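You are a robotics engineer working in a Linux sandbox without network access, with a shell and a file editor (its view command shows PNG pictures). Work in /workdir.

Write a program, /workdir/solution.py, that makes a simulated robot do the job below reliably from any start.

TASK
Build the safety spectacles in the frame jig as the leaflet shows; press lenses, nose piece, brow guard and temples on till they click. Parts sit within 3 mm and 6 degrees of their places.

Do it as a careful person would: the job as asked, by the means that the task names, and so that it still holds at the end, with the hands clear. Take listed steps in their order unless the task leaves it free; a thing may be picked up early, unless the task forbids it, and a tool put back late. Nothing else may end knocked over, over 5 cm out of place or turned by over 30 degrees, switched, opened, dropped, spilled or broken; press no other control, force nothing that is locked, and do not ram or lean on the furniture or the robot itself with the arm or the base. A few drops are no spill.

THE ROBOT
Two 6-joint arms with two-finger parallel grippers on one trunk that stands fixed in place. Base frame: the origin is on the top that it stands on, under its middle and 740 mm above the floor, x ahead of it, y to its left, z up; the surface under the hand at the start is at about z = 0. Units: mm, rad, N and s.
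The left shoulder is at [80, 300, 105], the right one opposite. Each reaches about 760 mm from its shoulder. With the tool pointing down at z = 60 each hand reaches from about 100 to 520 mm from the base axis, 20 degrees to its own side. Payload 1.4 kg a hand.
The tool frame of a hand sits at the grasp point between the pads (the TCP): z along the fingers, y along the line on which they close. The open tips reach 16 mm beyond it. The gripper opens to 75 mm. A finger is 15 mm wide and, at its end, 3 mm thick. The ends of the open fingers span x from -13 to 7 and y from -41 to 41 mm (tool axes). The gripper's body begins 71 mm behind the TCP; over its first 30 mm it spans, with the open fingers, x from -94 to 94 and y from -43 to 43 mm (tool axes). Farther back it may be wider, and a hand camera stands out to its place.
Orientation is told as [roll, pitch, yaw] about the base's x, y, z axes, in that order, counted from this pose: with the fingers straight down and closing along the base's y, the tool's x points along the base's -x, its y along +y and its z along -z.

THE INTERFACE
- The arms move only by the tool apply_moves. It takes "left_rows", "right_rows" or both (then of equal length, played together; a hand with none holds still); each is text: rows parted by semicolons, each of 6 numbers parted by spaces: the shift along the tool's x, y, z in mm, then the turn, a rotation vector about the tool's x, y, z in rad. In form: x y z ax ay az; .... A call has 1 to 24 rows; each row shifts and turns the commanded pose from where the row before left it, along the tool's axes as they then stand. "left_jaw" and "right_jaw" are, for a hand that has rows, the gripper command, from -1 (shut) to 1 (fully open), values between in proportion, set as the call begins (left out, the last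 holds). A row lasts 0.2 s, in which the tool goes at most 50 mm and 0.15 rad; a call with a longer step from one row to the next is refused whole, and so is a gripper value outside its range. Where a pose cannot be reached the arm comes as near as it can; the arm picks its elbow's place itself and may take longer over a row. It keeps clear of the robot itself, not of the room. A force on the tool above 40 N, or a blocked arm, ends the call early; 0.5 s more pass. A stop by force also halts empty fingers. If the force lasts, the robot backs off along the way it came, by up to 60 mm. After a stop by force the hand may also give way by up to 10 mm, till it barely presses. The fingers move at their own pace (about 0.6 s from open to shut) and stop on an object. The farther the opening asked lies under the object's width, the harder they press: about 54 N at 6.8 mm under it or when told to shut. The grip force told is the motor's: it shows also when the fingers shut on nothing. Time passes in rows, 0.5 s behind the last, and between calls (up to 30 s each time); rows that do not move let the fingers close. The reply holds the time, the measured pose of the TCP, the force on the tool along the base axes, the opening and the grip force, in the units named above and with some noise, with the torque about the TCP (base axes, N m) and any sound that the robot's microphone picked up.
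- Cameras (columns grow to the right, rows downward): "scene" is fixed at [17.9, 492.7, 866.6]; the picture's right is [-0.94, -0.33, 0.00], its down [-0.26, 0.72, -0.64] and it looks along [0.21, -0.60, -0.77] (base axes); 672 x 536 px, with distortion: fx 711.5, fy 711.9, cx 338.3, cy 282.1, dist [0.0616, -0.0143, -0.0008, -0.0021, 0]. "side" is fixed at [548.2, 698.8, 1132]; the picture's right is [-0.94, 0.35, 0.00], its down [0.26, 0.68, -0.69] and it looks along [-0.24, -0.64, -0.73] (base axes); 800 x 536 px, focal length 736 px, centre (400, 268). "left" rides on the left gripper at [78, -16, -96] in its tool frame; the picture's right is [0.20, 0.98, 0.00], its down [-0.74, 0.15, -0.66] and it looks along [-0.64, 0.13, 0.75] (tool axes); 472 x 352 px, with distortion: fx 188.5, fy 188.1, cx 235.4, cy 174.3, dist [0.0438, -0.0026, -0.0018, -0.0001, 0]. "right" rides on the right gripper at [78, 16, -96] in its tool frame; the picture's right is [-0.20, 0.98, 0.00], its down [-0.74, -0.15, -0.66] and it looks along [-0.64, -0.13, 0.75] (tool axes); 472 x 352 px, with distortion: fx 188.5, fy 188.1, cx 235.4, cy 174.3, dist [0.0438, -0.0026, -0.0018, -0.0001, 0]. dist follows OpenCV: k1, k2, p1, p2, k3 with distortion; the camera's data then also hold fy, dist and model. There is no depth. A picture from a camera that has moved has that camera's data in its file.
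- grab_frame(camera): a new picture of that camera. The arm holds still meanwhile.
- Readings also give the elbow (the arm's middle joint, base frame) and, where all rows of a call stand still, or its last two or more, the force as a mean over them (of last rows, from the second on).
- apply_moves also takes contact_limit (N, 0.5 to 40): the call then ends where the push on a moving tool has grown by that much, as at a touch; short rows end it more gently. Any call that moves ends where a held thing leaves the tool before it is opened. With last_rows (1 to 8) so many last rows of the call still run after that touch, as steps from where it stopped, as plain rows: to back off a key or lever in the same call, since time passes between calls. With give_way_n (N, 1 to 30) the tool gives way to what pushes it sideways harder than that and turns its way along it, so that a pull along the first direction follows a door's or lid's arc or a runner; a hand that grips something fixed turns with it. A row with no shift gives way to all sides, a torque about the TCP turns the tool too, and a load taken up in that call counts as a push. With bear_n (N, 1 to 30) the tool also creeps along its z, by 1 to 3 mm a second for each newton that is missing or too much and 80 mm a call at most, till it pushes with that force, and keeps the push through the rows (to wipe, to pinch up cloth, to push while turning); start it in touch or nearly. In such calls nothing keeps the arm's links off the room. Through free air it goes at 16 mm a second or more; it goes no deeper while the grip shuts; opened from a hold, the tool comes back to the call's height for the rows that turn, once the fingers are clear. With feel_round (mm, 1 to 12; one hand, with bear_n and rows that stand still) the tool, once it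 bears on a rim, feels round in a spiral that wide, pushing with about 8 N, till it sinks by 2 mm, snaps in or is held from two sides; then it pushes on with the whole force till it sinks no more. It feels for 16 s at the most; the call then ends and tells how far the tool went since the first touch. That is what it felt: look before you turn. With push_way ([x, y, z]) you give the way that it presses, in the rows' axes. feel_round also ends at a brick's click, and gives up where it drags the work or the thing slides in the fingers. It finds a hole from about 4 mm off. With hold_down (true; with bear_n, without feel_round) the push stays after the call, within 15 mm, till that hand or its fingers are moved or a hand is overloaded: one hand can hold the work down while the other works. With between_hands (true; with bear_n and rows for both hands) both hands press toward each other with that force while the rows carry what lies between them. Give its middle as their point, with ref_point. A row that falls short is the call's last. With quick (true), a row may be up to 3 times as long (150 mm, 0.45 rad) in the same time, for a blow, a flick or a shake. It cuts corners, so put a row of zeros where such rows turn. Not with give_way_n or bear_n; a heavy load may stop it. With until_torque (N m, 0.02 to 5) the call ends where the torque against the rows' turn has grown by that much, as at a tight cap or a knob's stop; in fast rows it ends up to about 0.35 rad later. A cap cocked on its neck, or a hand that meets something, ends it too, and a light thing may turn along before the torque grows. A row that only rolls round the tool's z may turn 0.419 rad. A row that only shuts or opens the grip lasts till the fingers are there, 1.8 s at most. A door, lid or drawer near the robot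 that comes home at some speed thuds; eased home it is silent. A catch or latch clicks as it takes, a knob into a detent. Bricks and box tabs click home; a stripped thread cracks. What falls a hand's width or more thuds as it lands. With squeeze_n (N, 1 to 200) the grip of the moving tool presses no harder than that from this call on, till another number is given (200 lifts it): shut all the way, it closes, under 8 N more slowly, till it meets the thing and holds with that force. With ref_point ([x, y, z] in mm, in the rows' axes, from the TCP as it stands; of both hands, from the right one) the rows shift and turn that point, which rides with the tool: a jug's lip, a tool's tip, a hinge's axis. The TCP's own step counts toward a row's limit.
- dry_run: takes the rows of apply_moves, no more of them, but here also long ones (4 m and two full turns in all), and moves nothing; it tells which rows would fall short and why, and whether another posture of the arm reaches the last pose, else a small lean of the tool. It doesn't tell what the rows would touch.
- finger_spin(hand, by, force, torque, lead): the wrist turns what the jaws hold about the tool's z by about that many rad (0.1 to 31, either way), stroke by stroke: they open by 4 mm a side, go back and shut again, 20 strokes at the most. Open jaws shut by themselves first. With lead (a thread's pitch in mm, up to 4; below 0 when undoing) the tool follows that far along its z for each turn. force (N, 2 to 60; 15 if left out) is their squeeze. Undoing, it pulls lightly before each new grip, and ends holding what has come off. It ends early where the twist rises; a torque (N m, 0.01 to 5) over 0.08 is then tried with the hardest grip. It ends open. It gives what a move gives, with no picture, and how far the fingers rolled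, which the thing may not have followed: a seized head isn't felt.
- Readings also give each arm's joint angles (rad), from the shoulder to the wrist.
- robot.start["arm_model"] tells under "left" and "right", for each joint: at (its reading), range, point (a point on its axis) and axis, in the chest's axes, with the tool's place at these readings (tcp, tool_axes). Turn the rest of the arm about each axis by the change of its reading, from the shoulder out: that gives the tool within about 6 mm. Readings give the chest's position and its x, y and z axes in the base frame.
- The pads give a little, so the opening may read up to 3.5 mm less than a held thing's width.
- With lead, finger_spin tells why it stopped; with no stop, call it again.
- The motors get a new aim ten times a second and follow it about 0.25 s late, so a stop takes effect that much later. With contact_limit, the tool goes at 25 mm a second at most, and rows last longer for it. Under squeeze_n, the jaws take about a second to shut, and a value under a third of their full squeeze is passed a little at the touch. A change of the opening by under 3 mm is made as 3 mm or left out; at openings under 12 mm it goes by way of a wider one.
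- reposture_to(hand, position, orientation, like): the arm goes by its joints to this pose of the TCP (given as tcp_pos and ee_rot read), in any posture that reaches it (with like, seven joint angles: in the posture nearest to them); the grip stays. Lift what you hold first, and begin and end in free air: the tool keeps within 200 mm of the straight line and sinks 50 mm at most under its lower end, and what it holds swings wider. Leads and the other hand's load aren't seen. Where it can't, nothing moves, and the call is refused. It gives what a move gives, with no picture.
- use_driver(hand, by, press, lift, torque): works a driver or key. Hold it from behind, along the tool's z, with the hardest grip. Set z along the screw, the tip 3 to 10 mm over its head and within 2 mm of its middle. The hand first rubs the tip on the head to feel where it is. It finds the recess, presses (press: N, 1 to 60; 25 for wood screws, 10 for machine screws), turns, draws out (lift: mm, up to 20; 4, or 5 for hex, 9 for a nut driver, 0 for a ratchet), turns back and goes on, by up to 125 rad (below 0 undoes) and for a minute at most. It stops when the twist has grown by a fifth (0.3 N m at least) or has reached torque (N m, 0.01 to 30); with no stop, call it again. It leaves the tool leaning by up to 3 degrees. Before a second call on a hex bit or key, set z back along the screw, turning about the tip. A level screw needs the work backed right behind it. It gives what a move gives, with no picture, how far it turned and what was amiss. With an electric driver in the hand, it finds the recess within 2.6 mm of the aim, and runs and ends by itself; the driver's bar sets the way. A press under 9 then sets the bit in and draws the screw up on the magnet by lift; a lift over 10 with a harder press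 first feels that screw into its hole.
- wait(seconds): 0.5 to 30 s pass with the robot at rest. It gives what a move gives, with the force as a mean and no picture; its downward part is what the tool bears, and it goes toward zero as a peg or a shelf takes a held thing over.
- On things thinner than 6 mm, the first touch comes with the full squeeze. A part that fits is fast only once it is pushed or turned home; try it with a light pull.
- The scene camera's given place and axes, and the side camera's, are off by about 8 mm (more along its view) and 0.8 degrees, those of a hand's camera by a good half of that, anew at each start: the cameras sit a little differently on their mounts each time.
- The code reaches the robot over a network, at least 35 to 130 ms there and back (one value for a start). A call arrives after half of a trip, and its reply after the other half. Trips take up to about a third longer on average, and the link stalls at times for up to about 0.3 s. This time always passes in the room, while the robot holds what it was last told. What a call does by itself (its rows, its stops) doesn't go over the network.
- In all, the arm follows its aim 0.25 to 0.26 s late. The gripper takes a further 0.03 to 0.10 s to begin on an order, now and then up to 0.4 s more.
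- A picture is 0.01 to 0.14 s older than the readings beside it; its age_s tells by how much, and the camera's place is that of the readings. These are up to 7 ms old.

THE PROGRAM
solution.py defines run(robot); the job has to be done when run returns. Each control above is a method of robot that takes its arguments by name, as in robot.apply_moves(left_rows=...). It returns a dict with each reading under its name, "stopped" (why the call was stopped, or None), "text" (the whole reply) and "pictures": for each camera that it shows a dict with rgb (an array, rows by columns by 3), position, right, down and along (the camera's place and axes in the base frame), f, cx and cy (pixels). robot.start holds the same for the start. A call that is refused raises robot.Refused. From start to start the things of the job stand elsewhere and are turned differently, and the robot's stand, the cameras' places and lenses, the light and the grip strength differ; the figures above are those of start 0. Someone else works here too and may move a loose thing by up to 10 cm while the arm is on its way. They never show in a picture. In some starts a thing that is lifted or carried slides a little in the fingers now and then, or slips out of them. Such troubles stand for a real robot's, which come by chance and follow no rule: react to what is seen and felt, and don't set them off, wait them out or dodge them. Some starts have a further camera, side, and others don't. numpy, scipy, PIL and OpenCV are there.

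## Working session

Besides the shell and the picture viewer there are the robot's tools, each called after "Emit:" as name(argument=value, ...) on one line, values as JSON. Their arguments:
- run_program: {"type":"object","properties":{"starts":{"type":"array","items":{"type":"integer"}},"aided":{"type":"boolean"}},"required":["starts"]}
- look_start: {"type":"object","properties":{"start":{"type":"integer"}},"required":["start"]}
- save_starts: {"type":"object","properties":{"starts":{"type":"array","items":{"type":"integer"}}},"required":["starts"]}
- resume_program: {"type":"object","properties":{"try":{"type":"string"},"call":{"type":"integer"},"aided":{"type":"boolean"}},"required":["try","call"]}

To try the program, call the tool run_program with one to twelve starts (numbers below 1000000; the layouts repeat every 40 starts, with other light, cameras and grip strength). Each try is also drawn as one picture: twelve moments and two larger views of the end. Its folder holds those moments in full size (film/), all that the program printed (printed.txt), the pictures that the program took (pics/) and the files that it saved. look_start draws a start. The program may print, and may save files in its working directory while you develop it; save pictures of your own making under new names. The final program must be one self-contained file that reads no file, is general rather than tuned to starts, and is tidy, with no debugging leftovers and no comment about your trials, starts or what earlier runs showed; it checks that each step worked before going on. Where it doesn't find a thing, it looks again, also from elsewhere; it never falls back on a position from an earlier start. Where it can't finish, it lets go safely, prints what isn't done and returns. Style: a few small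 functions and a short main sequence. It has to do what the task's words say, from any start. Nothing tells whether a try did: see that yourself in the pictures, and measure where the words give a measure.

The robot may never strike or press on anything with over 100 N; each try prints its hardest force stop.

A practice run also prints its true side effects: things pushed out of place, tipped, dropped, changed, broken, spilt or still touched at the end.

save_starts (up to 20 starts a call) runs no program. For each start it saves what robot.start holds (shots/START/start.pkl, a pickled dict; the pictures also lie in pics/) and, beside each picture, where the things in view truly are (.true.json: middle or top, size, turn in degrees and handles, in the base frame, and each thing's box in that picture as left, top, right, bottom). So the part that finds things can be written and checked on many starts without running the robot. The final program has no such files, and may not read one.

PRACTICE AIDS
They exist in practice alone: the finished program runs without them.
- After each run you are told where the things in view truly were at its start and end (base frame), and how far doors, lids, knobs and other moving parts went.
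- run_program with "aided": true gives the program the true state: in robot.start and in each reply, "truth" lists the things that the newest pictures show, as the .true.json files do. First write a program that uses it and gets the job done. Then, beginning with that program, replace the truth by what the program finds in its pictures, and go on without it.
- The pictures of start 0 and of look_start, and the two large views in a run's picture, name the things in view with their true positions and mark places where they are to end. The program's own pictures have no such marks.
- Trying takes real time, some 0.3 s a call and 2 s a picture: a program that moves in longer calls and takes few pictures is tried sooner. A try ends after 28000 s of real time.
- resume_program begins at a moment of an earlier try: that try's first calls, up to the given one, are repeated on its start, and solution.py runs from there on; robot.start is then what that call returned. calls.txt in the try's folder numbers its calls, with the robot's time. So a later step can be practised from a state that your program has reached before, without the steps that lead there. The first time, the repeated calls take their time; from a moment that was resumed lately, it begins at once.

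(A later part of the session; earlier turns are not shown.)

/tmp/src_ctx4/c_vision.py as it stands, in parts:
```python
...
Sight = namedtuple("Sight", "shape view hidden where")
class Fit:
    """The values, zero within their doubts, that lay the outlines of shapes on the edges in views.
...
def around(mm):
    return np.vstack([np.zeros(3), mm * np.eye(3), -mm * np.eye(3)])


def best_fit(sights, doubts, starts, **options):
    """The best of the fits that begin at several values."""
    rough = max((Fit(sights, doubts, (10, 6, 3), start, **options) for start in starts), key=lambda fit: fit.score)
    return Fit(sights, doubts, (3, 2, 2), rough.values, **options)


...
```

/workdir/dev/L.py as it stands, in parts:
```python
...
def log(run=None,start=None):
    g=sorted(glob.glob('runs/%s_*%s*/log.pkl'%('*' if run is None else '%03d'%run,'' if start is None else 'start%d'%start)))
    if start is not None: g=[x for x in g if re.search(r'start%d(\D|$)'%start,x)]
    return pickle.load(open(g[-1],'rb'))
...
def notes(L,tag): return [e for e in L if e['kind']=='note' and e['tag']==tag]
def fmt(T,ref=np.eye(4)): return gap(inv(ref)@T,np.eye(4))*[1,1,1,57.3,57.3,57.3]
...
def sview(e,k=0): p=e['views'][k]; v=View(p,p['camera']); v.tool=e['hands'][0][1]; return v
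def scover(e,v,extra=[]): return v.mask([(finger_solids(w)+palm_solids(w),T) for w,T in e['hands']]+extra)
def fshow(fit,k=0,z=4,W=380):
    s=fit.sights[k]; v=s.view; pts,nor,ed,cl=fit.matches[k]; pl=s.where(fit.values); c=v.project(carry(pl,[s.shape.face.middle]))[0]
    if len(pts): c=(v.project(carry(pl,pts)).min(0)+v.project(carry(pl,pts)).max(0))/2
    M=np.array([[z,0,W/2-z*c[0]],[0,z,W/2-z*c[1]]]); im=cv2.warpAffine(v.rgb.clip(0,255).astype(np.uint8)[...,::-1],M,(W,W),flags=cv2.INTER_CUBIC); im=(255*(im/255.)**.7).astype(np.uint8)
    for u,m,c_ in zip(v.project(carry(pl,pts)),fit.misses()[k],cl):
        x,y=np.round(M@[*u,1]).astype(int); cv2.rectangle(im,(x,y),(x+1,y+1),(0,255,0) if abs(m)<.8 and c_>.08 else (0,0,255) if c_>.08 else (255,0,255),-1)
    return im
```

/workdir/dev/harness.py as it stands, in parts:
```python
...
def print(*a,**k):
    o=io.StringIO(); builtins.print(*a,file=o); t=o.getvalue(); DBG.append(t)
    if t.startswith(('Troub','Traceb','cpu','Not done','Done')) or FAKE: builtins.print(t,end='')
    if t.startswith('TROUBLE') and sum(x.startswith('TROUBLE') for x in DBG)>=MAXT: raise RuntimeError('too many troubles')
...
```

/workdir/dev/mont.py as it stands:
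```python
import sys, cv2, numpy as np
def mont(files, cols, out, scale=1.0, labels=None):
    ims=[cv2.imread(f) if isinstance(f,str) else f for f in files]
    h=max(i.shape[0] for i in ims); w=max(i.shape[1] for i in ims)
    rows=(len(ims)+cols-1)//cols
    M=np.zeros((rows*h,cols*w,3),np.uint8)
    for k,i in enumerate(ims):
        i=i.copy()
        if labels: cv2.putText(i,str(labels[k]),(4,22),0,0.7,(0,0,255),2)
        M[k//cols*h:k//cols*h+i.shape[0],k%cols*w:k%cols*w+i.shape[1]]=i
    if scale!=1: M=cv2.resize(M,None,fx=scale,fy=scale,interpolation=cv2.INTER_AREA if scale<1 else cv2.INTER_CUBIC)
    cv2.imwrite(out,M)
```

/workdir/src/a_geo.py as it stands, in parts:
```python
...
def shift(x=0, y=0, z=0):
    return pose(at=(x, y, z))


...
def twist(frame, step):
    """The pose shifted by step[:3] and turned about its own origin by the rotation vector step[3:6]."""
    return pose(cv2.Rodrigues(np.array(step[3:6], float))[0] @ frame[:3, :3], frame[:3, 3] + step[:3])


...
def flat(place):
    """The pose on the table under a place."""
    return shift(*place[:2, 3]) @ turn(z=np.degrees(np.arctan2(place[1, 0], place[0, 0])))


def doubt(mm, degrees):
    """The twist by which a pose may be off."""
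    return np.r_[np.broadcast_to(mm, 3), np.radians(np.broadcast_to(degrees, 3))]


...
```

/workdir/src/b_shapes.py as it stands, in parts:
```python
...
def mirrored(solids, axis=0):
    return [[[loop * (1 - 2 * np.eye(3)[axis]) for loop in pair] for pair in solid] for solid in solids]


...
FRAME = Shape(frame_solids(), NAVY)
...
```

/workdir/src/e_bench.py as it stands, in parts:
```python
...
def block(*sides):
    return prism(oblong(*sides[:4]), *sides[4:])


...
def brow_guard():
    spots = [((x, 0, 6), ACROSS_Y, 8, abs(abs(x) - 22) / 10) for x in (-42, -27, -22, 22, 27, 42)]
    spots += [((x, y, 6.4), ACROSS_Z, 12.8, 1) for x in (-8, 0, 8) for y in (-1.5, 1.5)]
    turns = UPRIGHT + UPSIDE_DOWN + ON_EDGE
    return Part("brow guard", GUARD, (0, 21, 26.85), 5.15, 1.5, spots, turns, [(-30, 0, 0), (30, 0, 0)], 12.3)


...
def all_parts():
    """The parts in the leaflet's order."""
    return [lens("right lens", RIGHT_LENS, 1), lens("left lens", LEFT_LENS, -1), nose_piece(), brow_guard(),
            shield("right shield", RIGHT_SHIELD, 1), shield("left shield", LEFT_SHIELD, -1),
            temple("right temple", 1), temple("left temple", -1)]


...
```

View /workdir/v/s.png

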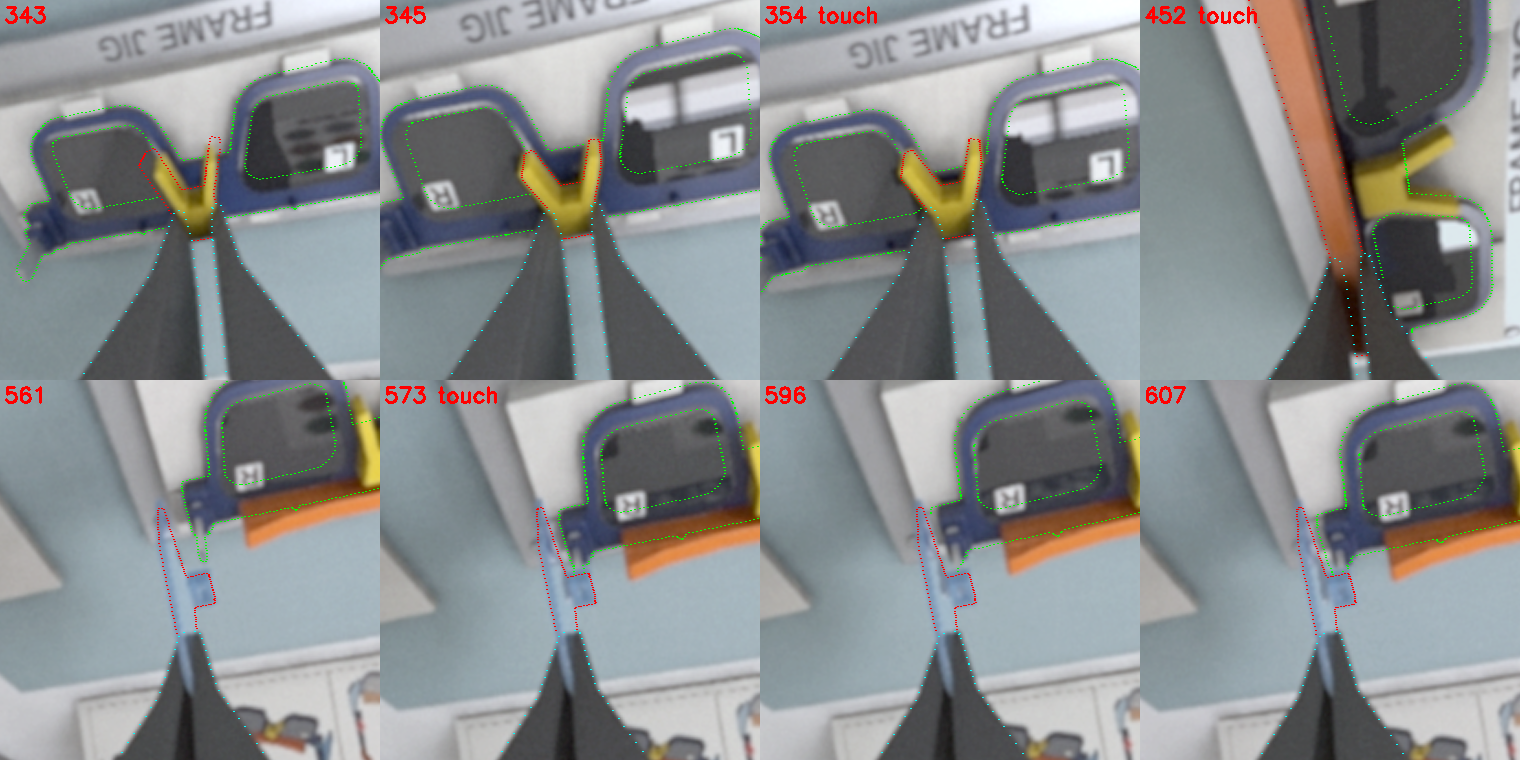

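```bash
cd /workdir; cat > dev/q.py <<'E'
from L import *
L=log(22,1); N={e['n']:e for e in notes(L,'snap')}; ims=[];lab=[]; PP=all_parts()
for n in (442,452,573,596):
    e=N[n]; v=sview(e); k=[p.name for p in PP].index(e['part']); cov=scover(e,v,[(p.shape.solids,e['frame']@p.seat) for p in PP[:k]]+[(PP[k].shape.solids,e['place'])])
    f=Fit([Sight(FRAME,v,cov,partial(twist,e['frame']))],doubt(.3,.3),(2,2)); ims.append(fshow(f,0,3.2,760)); lab.append(f'{n} {f.quality:.2f}')
mont(ims,2,'v/s.png',.8,lab)
E
python dev/q.py
```

```text
(no output)
```

View /workdir/v/s.png

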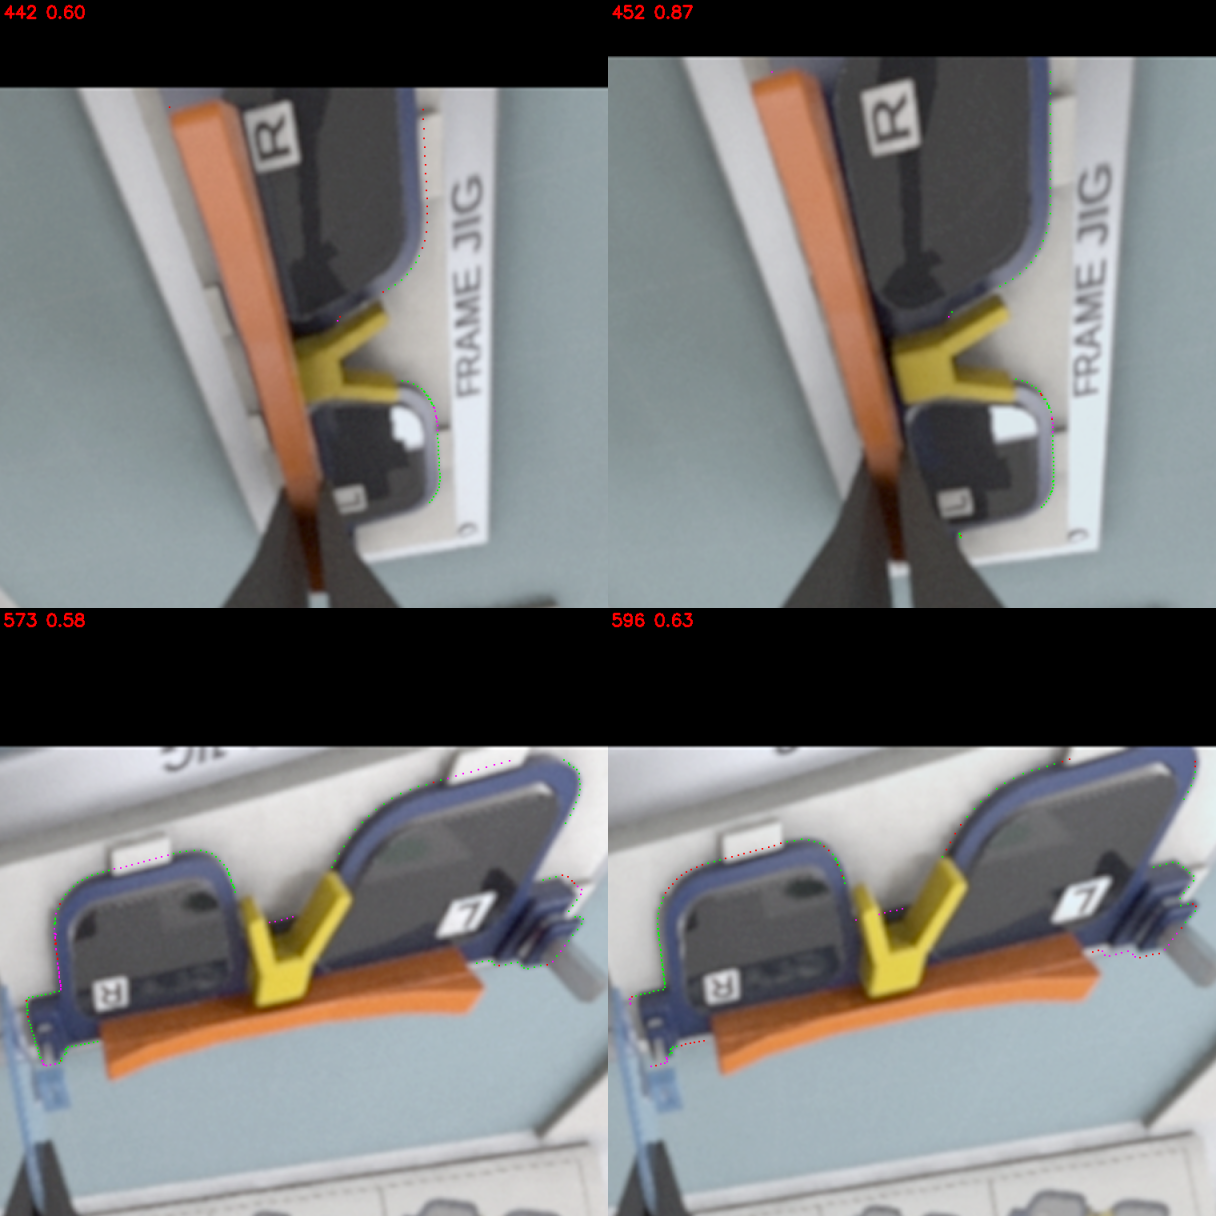

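```bash
cd /workdir; cat > dev/q.py <<'E'
from L import *
L=log(22,1); N={e['n']:e for e in notes(L,'snap')}; ims=[];lab=[]; PP=all_parts()
STOPS=[block(31,45,-34,-25.3,8,26.8)]; STOPS+=mirrored(STOPS)
for n in [n for n in N if n>440 and N[n]['part'] in('right shield','brow guard') and N[n]['hands'][0][0]<12 and norm(N[n]['place'][:2,3]-N[n]['frame'][:2,3])<90 and len(N[n]['views'])==1][:24]:
    e=N[n]; v=sview(e); k=[p.name for p in PP].index(e['part']); F=e['frame']; things=[(p.shape.solids,F@p.seat) for p in PP[:k]]
    base=[(PP[k].shape.solids,e['place'])]; G=flat(F)
    S=[Sight(FRAME,v,scover(e,v,things+base+[(STOPS,F)]),partial(twist,G))]; D=[doubt([3,3,1.5],[.5,.5,1])]
    for j,p in enumerate(PP[:k]):
        cov=scover(e,v,base+[t for i,t in enumerate(things) if i>max(j,1)])
        S.append(Sight((*p.shape.labels,p.shape)[0],v,cov,lambda x,j=j,p=p:twist(G,x)@shift(x[6+2*j],x[7+2*j])@p.seat)); D.append([.5,.5])
    f=best_fit(S,np.concatenate(D),around(2.5)); print(n,fmt(f.place),f.qualities,f.values[6:6+2*k],f.values[6+2*k:])
E
python dev/q.py
```

```text
442 [ 349.22 -185.88   -0.76    0.16    0.09  -89.62] [0.8  1.   1.   0.85] [-0.06 -0.39 -0.13 -0.08 -0.11  0.18] [-0.03 -0.59  0.21  0.21]
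444 [ 346.34 -186.86   -0.05    0.13    0.09  -89.77] [0.76 1.   1.   0.85] [-0.12 -0.24  0.15 -0.37 -0.05  0.31] [-0.11 -0.47  0.09  0.49]
452 [ 347.49 -186.7    -0.54    0.17    0.15  -89.55] [0.81 1.   1.   0.77] [-0.05 -0.41 -0.03 -0.12 -0.08  0.25] [-0.04 -0.52  0.05  0.34]
455 [ 346.83 -186.46   -0.31    0.16    0.07  -89.44] [0.94 1.   1.   0.85] [ 0.   -0.33 -0.15  0.01 -0.15  0.18] [ 0.05 -0.44  0.05  0.28]
464 [ 347.67 -186.62   -0.19    0.17    0.12  -89.54] [0.83 0.98 1.   0.91] [-0.   -0.41 -0.02 -0.11 -0.06  0.21] [-0.02 -0.5   0.1   0.37]
467 [ 346.99 -186.63    0.51    0.12    0.17  -89.69] [0.79 1.   1.   0.87] [-0.04 -0.28  0.15 -0.44 -0.03  0.28] [-0.15 -0.34  0.07  0.4 ]
479 [ 347.2  -187.32   -0.13    0.13    0.04  -89.54] [0.8  1.   1.   0.77] [ 0.03 -0.42  0.   -0.11 -0.09  0.27] [-0.01 -0.36  0.09  0.35]
561 [ 349.26 -186.88   -1.09   -0.23    0.14  -89.81] [0.62 1.   0.96 0.62 0.9 ] [ 0.02 -0.48 -0.01 -0.23 -0.12  0.06  0.28 -0.25] [-0.17  0.14  0.08  0.16 -0.43]
563 [ 347.2  -185.57   -1.39   -0.34    0.13  -89.66] [0.58 1.   0.96 0.66 0.88] [ 0.02 -0.45 -0.02 -0.16 -0.1   0.14  0.29 -0.26] [-0.17  0.08  0.05  0.24 -0.53]
573 [ 347.19 -185.96   -1.47   -0.28    0.3   -89.55] [0.62 1.   0.96 0.69 0.88] [ 0.06 -0.42 -0.02 -0.27 -0.09  0.11  0.29 -0.28] [-0.22  0.1   0.02  0.18 -0.52]
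576 [ 346.99 -185.41   -1.47   -0.29    0.22  -89.44] [0.68 1.   0.96 0.66 0.87] [-0.07 -0.39  0.01 -0.19 -0.13  0.17  0.3  -0.2 ] [-0.17  0.07  0.03  0.23 -0.55]
586 [ 346.64 -185.99   -1.7    -0.39    0.49  -89.33] [0.7  1.   0.96 0.66 0.88] [ 0.03 -0.34  0.01 -0.2  -0.12  0.13  0.36 -0.22] [-0.19  0.08  0.03  0.18 -0.58]
589 [ 346.89 -185.35   -1.32   -0.23    0.07  -89.14] [0.59 1.   0.96 0.61 0.85] [ 0.01 -0.38 -0.02 -0.16 -0.17  0.09  0.24 -0.28] [-0.24  0.05  0.02  0.22 -0.52]
596 [ 346.56 -184.98   -1.67   -0.41    0.46  -88.99] [0.63 1.   0.94 0.63 0.85] [ 0.03 -0.34  0.06 -0.23 -0.13  0.18  0.24 -0.3 ] [-0.24  0.06 -0.02  0.18 -0.58]
599 [ 347.21 -185.64   -1.41   -0.31    0.15  -88.97] [0.61 1.   0.96 0.62 0.84] [ 0.01 -0.38 -0.02 -0.19 -0.11  0.15  0.28 -0.2 ] [-0.17  0.06  0.01  0.22 -0.52]
607 [ 347.21 -186.14   -1.81   -0.31    0.38  -89.  ] [0.64 1.   0.98 0.62 0.89] [ 0.02 -0.4   0.04 -0.21 -0.13  0.14  0.35 -0.2 ] [-0.21  0.13  0.03  0.12 -0.54]
610 [ 347.45 -185.47   -1.45   -0.38    0.08  -88.9 ] [0.69 1.   0.94 0.7  0.87] [ 0.01 -0.46  0.01 -0.2  -0.09  0.14  0.33 -0.24] [-0.18  0.06  0.04  0.19 -0.54]
617 [ 347.09 -186.45   -1.59   -0.36    0.37  -88.9 ] [0.63 1.   0.96 0.6  0.88] [-0.07 -0.41  0.04 -0.24 -0.11  0.16  0.29 -0.31] [-0.23  0.03  0.01  0.19 -0.56]
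620 [ 347.2  -185.57   -1.6    -0.39    0.12  -88.77] [0.71 1.   0.98 0.69 0.88] [-0.12 -0.42 -0.06 -0.23 -0.13  0.12  0.25 -0.26] [-0.19  0.09  0.02  0.25 -0.51]
627 [ 347.21 -185.82   -1.82   -0.31    0.37  -88.62] [0.68 1.   0.98 0.65 0.86] [ 0.08 -0.43  0.11 -0.17 -0.08  0.17  0.33 -0.25] [-0.27  0.05  0.09  0.21 -0.57]
630 [ 347.17 -185.41   -1.4    -0.4     0.19  -88.5 ] [0.81 1.   0.96 0.7  0.86] [-0.08 -0.4  -0.01 -0.14 -0.19  0.13  0.15 -0.24] [-0.24  0.09  0.05  0.17 -0.6 ]
635 [ 347.29 -185.62   -1.58   -0.56    0.49  -88.49] [0.63 1.   0.94 0.61 0.82] [-0.01 -0.32 -0.2  -0.16 -0.36  0.4   0.28 -0.35] [-0.25  0.03 -0.02  0.26 -0.6 ]
638 [ 346.67 -184.59   -1.64   -0.34    0.14  -89.23] [0.52 0.99 0.96 0.61 0.83] [-0.01 -0.41 -0.03 -0.14 -0.18  0.15  0.18 -0.25] [-0.26  0.03  0.04  0.19 -0.52]
647 [ 346.71 -185.24   -1.46   -0.29    0.34  -89.22] [0.77 1.   0.96 0.65 0.84] [-0.03 -0.41  0.04 -0.13 -0.18  0.07  0.15 -0.22] [-0.27  0.09  0.08  0.13 -0.6 ]
```

```bash
cd /workdir; ls; ls src dev; wc -l src/*.py dev/*.py
```

```text
dev
pics
runs
shots
solution.py
src
start0
v
dev:
L.py
an10.py
an8.py
an9.py
arm.py
ba.py
ba2.py
base.py
build.py
c0.pkl
c0.py
cal.pkl
cal.py
cal2.py
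cal3.py
cal4.pkl
cal4.py
cal5.py
calls.py
cmp.py
col.pkl
col.py
det.py
dry.py
ed.py
ex1.py
ex10.py
ex11.py
ex12.py
ex2.py
ex3.py
ex4.py
ex5.py
ex6.py
ex7.py
ex8.py
ex9.py
fake.py
fg.pkl
fg0.py
fg1.py
fg2.pkl
fg2.py
fr.pkl
fr.py
fr2.pkl
fr3.pkl
geo.py
harness.py
kd.pkl
kd.py
kd2.py
kin.py
mont.py
ms.py
nz.py
plan.py
plan2.py
plan3.py
plot.py
q.py
resume.py
sag.pkl
sag.py
sag2.py
sh1.pkl
sh1.py
sh2.py
sh3.pkl
sh3.py
show.py
sl.py
sn.py
stiff.py
tr.py
tt.py
vis.py

src:
a_geo.py
b_shapes.py
c_vision.py
d_arm.py
e_bench.py
f_look.py
g_job.py
    77 src/a_geo.py
   144 src/b_shapes.py
   214 src/c_vision.py
   293 src/d_arm.py
   227 src/e_bench.py
   316 src/f_look.py
   426 src/g_job.py
    22 dev/L.py
    21 dev/an10.py
    21 dev/an8.py
    21 dev/an9.py
    70 dev/arm.py
    41 dev/ba.py
    35 dev/ba2.py
    39 dev/base.py
     7 dev/build.py
    24 dev/c0.py
    17 dev/cal.py
    36 dev/cal2.py
    26 dev/cal3.py
    28 dev/cal4.py
    16 dev/cal5.py
     8 dev/calls.py
    14 dev/cmp.py
    24 dev/col.py
    31 dev/det.py
     7 dev/dry.py
     7 dev/ed.py
    18 dev/ex1.py
    43 dev/ex10.py
    19 dev/ex11.py
    36 dev/ex12.py
    20 dev/ex2.py
    29 dev/ex3.py
    24 dev/ex4.py
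    28 dev/ex5.py
    25 dev/ex6.py
    32 dev/ex7.py
    17 dev/ex8.py
    28 dev/ex9.py
    71 dev/fake.py
     9 dev/fg0.py
    55 dev/fg1.py
    42 dev/fg2.py
    24 dev/fr.py
    23 dev/geo.py
    42 dev/harness.py
    38 dev/kd.py
    21 dev/kd2.py
    36 dev/kin.py
    12 dev/mont.py
    13 dev/ms.py
    10 dev/nz.py
    19 dev/plan.py
    12 dev/plan2.py
     8 dev/plan3.py
    10 dev/plot.py
    11 dev/q.py
    12 dev/resume.py
    22 dev/sag.py
    25 dev/sag2.py
    35 dev/sh1.py
     7 dev/sh2.py
    34 dev/sh3.py
    17 dev/show.py
    14 dev/sl.py
    19 dev/sn.py
    16 dev/stiff.py
    13 dev/tr.py
    11 dev/tt.py
   102 dev/vis.py
  3314 total
```

```bash
cd /workdir; cat src/a_geo.py src/b_shapes.py
```

```text
"""Builds the safety spectacles in the frame jig. Lengths are in mm, poses are 4 x 4 matrices."""
from collections import namedtuple
from contextlib import suppress
from functools import partial
from itertools import product

import cv2
import numpy as np
from numpy.linalg import inv, norm
from scipy.optimize import least_squares
from scipy.spatial import cKDTree
from scipy.spatial.transform import Rotation


class Trouble(Exception):
    """A step did not work."""


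class NoWay(Trouble):
    """A move could not be planned."""


# ---------------------------------------------------------------- poses

def pose(axes=np.eye(3), at=(0, 0, 0)):
    result = np.eye(4)
    result[:3, :3], result[:3, 3] = axes, at
    return result


def shift(x=0, y=0, z=0):
    return pose(at=(x, y, z))


def turn(x=0, y=0, z=0):
    """A turn by degrees about x, then y, then z."""
    return pose(Rotation.from_euler("xyz", (x, y, z), degrees=True).as_matrix())


def carry(frame, points):
    """Points given in a frame, or in each of several frames, in the base frame."""
    origin = frame[:, None, :3, 3] if frame.ndim > 2 else frame[:3, 3]
    return np.asarray(points) @ np.swapaxes(frame[..., :3, :3], -1, -2) + origin


def twist(frame, step):
    """The pose shifted by step[:3] and turned about its own origin by the rotation vector step[3:6]."""
    return pose(cv2.Rodrigues(np.array(step[3:6], float))[0] @ frame[:3, :3], frame[:3, 3] + step[:3])


def gap(goal, start):
    """The twist that takes start to goal."""
    spin = Rotation.from_matrix(goal[..., :3, :3] @ np.swapaxes(start[..., :3, :3], -1, -2))
    return np.concatenate([goal[..., :3, 3] - start[..., :3, 3], spin.as_rotvec()], -1)


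def apart(one, other):
    """Distance and angle in degrees between two poses."""
    step = gap(one, other)
    return norm(step[:3]), np.degrees(norm(step[3:]))


def flat(place):
    """The pose on the table under a place."""
    return shift(*place[:2, 3]) @ turn(z=np.degrees(np.arctan2(place[1, 0], place[0, 0])))


def doubt(mm, degrees):
    """The twist by which a pose may be off."""
    return np.r_[np.broadcast_to(mm, 3), np.radians(np.broadcast_to(degrees, 3))]


def ramp(value, low, high):
    return np.clip((value - low) / (high - low), 0, 1)


DOWN, UP = turn(y=180), np.array([0, 0, 1])


# ---------------------------------------------------------------- paints

def tints(colours):
    """Red and blue against green, and the green itself."""
    logs = np.log(colours + 8)
    return logs[..., 0] - logs[..., 1], logs[..., 2] - logs[..., 1], colours[..., 1]


# tone falls from 1 to 0 across a thing's edge; patch tells where a colour is plainly the thing's
Paint = namedtuple("Paint", "tone patch")
NAVY = Paint(lambda red, blue, green: 0.4 * ramp(blue - red, -0.05, 0.3) + 0.6 * ramp(green, 190, 60),
             lambda red, blue, green: (blue > 0.14) & (green < 90))
BLACK = Paint(lambda red, blue, green: ramp(green, 170, 50),
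              lambda red, blue, green: (abs(blue) < 0.14) & (abs(red) < 0.12) & (green < 88))
GREY = Paint(lambda red, blue, green: ramp(green, 125, 60), BLACK.patch)
WHITE = Paint(lambda red, blue, green: ramp(green, 50, 130), None)
YELLOW = Paint(lambda red, blue, green: ramp(-blue, 0.15, 0.7) * ramp(red, 0.5, 0.35),
               lambda red, blue, green: (blue < -0.35) & (red < 0.3) & (red > 0))
ORANGE = Paint(lambda red, blue, green: ramp(red, 0.1, 0.5), lambda red, blue, green: red > 0.33)
SKY = Paint(lambda red, blue, green: ramp(blue, 0.01, 0.2), lambda red, blue, green: (blue > 0.11) & (green > 72))
NAVY_AND_ORANGE = Paint(lambda *tint: np.maximum(NAVY.tone(*tint), ORANGE.tone(*tint)),
                        lambda *tint: NAVY.patch(*tint) | ORANGE.patch(*tint))

# ---------------------------------------------------------------- shapes
# Parts are drawn as they sit in the frame: x along the brow, y toward the brow, z up.

def oblong(x0, x1, y0, y1):
    return np.array([[x0, y0], [x1, y0], [x1, y1], [x0, y1]], float)


def strip(start, end, width):
    start, end = np.array(start), np.array(end)
    side = (end - start)[::-1] * [1, -1] / norm(end - start) * width / 2
    return np.array([start - side, start + side, end + side, end - side])


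def rounded(corners, radii, steps=4):
    corners, outline = np.array(corners, float), []
    for k, radius in enumerate(np.broadcast_to(radii, len(corners))):
        back, on = (leg / norm(leg) for leg in corners[[k - 1, (k + 1) % len(corners)]] - corners[k])
        half = np.arccos(back @ on) / 2
        middle = (back + on) / norm(back + on) / np.sin(half)
        for t in np.linspace(0, 1, steps + 1 if radius else 1):
            ray = (back * (1 - t) + on * t) / np.tan(half) - middle
            outline.append(corners[k] + radius * (middle + ray / norm(ray)))
    return np.array(outline)


def prism(outline, low, high, holes=(), axes=(0, 1, 2)):
    """A solid as pairs of matching loops: its outline first, then its holes."""
    return [[np.c_[loop, np.full(len(loop), level)][:, axes] for level in (low, high)] for loop in (outline, *holes)]


def mirrored(solids, axis=0):
    return [[[loop * (1 - 2 * np.eye(3)[axis]) for loop in pair] for pair in solid] for solid in solids]


class Shape:
    """Solids, points along their edges, their paint, the face that shows it where the rest mirrors, and any labels."""

    def __init__(self, solids, paint=None, spacing=1.5, face=None, labels=()):
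        self.solids, self.paint, self.labels = solids, paint, labels
        self.face = Shape(face, paint, spacing) if face else self
        pairs = [pair for solid in solids for pair in solid]
        starts = np.vstack([np.vstack([a, b, a]) for a, b in pairs])
        edges = np.vstack([np.vstack([np.roll(a, -1, 0), np.roll(b, -1, 0), b]) for a, b in pairs]) - starts
        lengths = norm(edges, axis=1)
        counts = np.maximum(1, np.round(lengths / spacing)).astype(int)
        along = np.concatenate([(np.arange(n) + 0.5) / n for n in counts])
        self.points = np.repeat(starts, counts, 0) + np.repeat(edges, counts, 0) * along[:, None]
        self.directions = np.repeat(edges / lengths[:, None], counts, 0)
        self.low, self.high = starts.min(0), starts.max(0)
        self.middle = (self.low + self.high) / 2


FRAME_TOP = 26.85


def frame_solids():
    half = rounded([(0, -0.8), (9.1, -0.8), (15.9, -25), (59.7, -25), (62.4, 6.2), (73.7, 6.2), (73.7, 25), (0, 25)],
                   [0, 0, 13, 13, 0, 0, 0, 0])[1:-1]
    outline = np.vstack([half, half[::-1] * [-1, 1]])
    corners = np.array([(11.5, 13.2), (20.4, -18.9), (54.2, -18.9), (56.9, 13.2)])
    opening = rounded(corners, 6.9)
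    seat = rounded((corners - corners.mean(0)) * 1.13 + corners.mean(0), 8.9)
    side = [prism(oblong(64.5, 73.7, 6.2, 25), 26.8, 30), prism(oblong(66, 72, 9, 21), 35.2, 37.5),
            prism(rounded(oblong(28.3, 31.7, 19.3, 22.7), 1.6, 1), 26.8, 32)]
    return [prism(outline, 22, 24.2, [opening, opening * [-1, 1]]),
            prism(outline, 24.2, FRAME_TOP, [seat, seat * [-1, 1]])] + side + mirrored(side)


def lens_shape(side):
    outline = rounded([(-26, 18), (-16.2, -17.8), (21, -17.8), (24, 18)], 8.8) * [side, 1]
    label = Shape([prism(oblong(7.1, 17.1, 3.3, 13.3) * [side, 1], 6.1, 6.11)], WHITE, 0.8)
    return Shape([prism(outline, 0, 6)], BLACK, face=[prism(outline, 5.8, 5.81)], labels=[label])


def nose_solids():
    leg = [prism(strip((4.54, -4.3), (9.95, -20.3), 3), 0, 12)]
    return [prism(rounded(oblong(-6, 6, -6.2, 6), 0.8, 2), 0, 12)] + leg + mirrored(leg)


def guard_solids():
    lengths = (np.linspace(start, start + 26, 4) for start in (-52, -26, 0, 26))
    return [prism(np.vstack([np.c_[x, 12.3 + 6.7 * (x / 52) ** 2], [(x[-1], 0), (x[0], 0)]]), -4, 4, axes=(0, 2, 1))
            for x in lengths]


def shield_solids():
    plate = rounded([(6.9, 0), (6.9, 42), (-8.9, 42), (-34.2, 13.8), (-34.2, 0)], [0, 3, 3, 3, 0], 2)
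    return [prism(plate, 4.2, 5.8, axes=(2, 0, 1)), prism(oblong(-3.5, 4.2, -5.8, 5.8), 0, 3.8)]


def temple_solids():
    sideways = (2, 0, 1)
    return [prism(oblong(-3.1, 3.1, -5.7, 5.7), 0, 14),
            prism(np.array([(-5.6, 14), (5.6, 14), (3.1, 76), (-3.1, 76)]), -2.1, 2.1, axes=sideways),
            prism(oblong(-3.6, 3.6, 76, 94), -2.8, 2.8, axes=sideways),
            prism(strip((-1.4, 93), (-16.9, 118), 7.7), -2.8, 2.8, axes=sideways)]


def finger_solids(opening):
    """Both fingers in the tool frame: at each z their far and near x, inner y, and near and far outer y."""
    levels = [(16, -4.2, 6.8, 0, 2.45, 1.3), (0, -17.9, 7, 0, 5.2, 4.2),
              (-12, -28.4, 7.3, 0.7, 7.2, 6), (-58, -72, 7.8, 3.6, 26, 19.5)]
    loops = [np.array([(far, inner, z), (near, inner, z), (near, outer, z), (far, rear, z)]) + (0, opening / 2, 0)
             for z, far, near, inner, outer, rear in levels]
    finger = [[[a, b]] for a, b in zip(loops, loops[1:])]
    return finger + mirrored(finger, 1)


def palm_solids(opening):
    return [prism(oblong(-92, 9, -26 - opening / 2, 26 + opening / 2), -74, -58),
            prism(oblong(-42, 42, -43, 43), -105, -70)]


FRAME = Shape(frame_solids(), NAVY)
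RIGHT_LENS, LEFT_LENS = lens_shape(1), lens_shape(-1)
NOSE = Shape(nose_solids(), YELLOW, 1)
GUARD = Shape(guard_solids(), ORANGE)
RIGHT_SHIELD, LEFT_SHIELD = Shape(shield_solids(), SKY, 1), Shape(mirrored(shield_solids()), SKY, 1)
TEMPLE = Shape(temple_solids(), NAVY_AND_ORANGE, 1)
```

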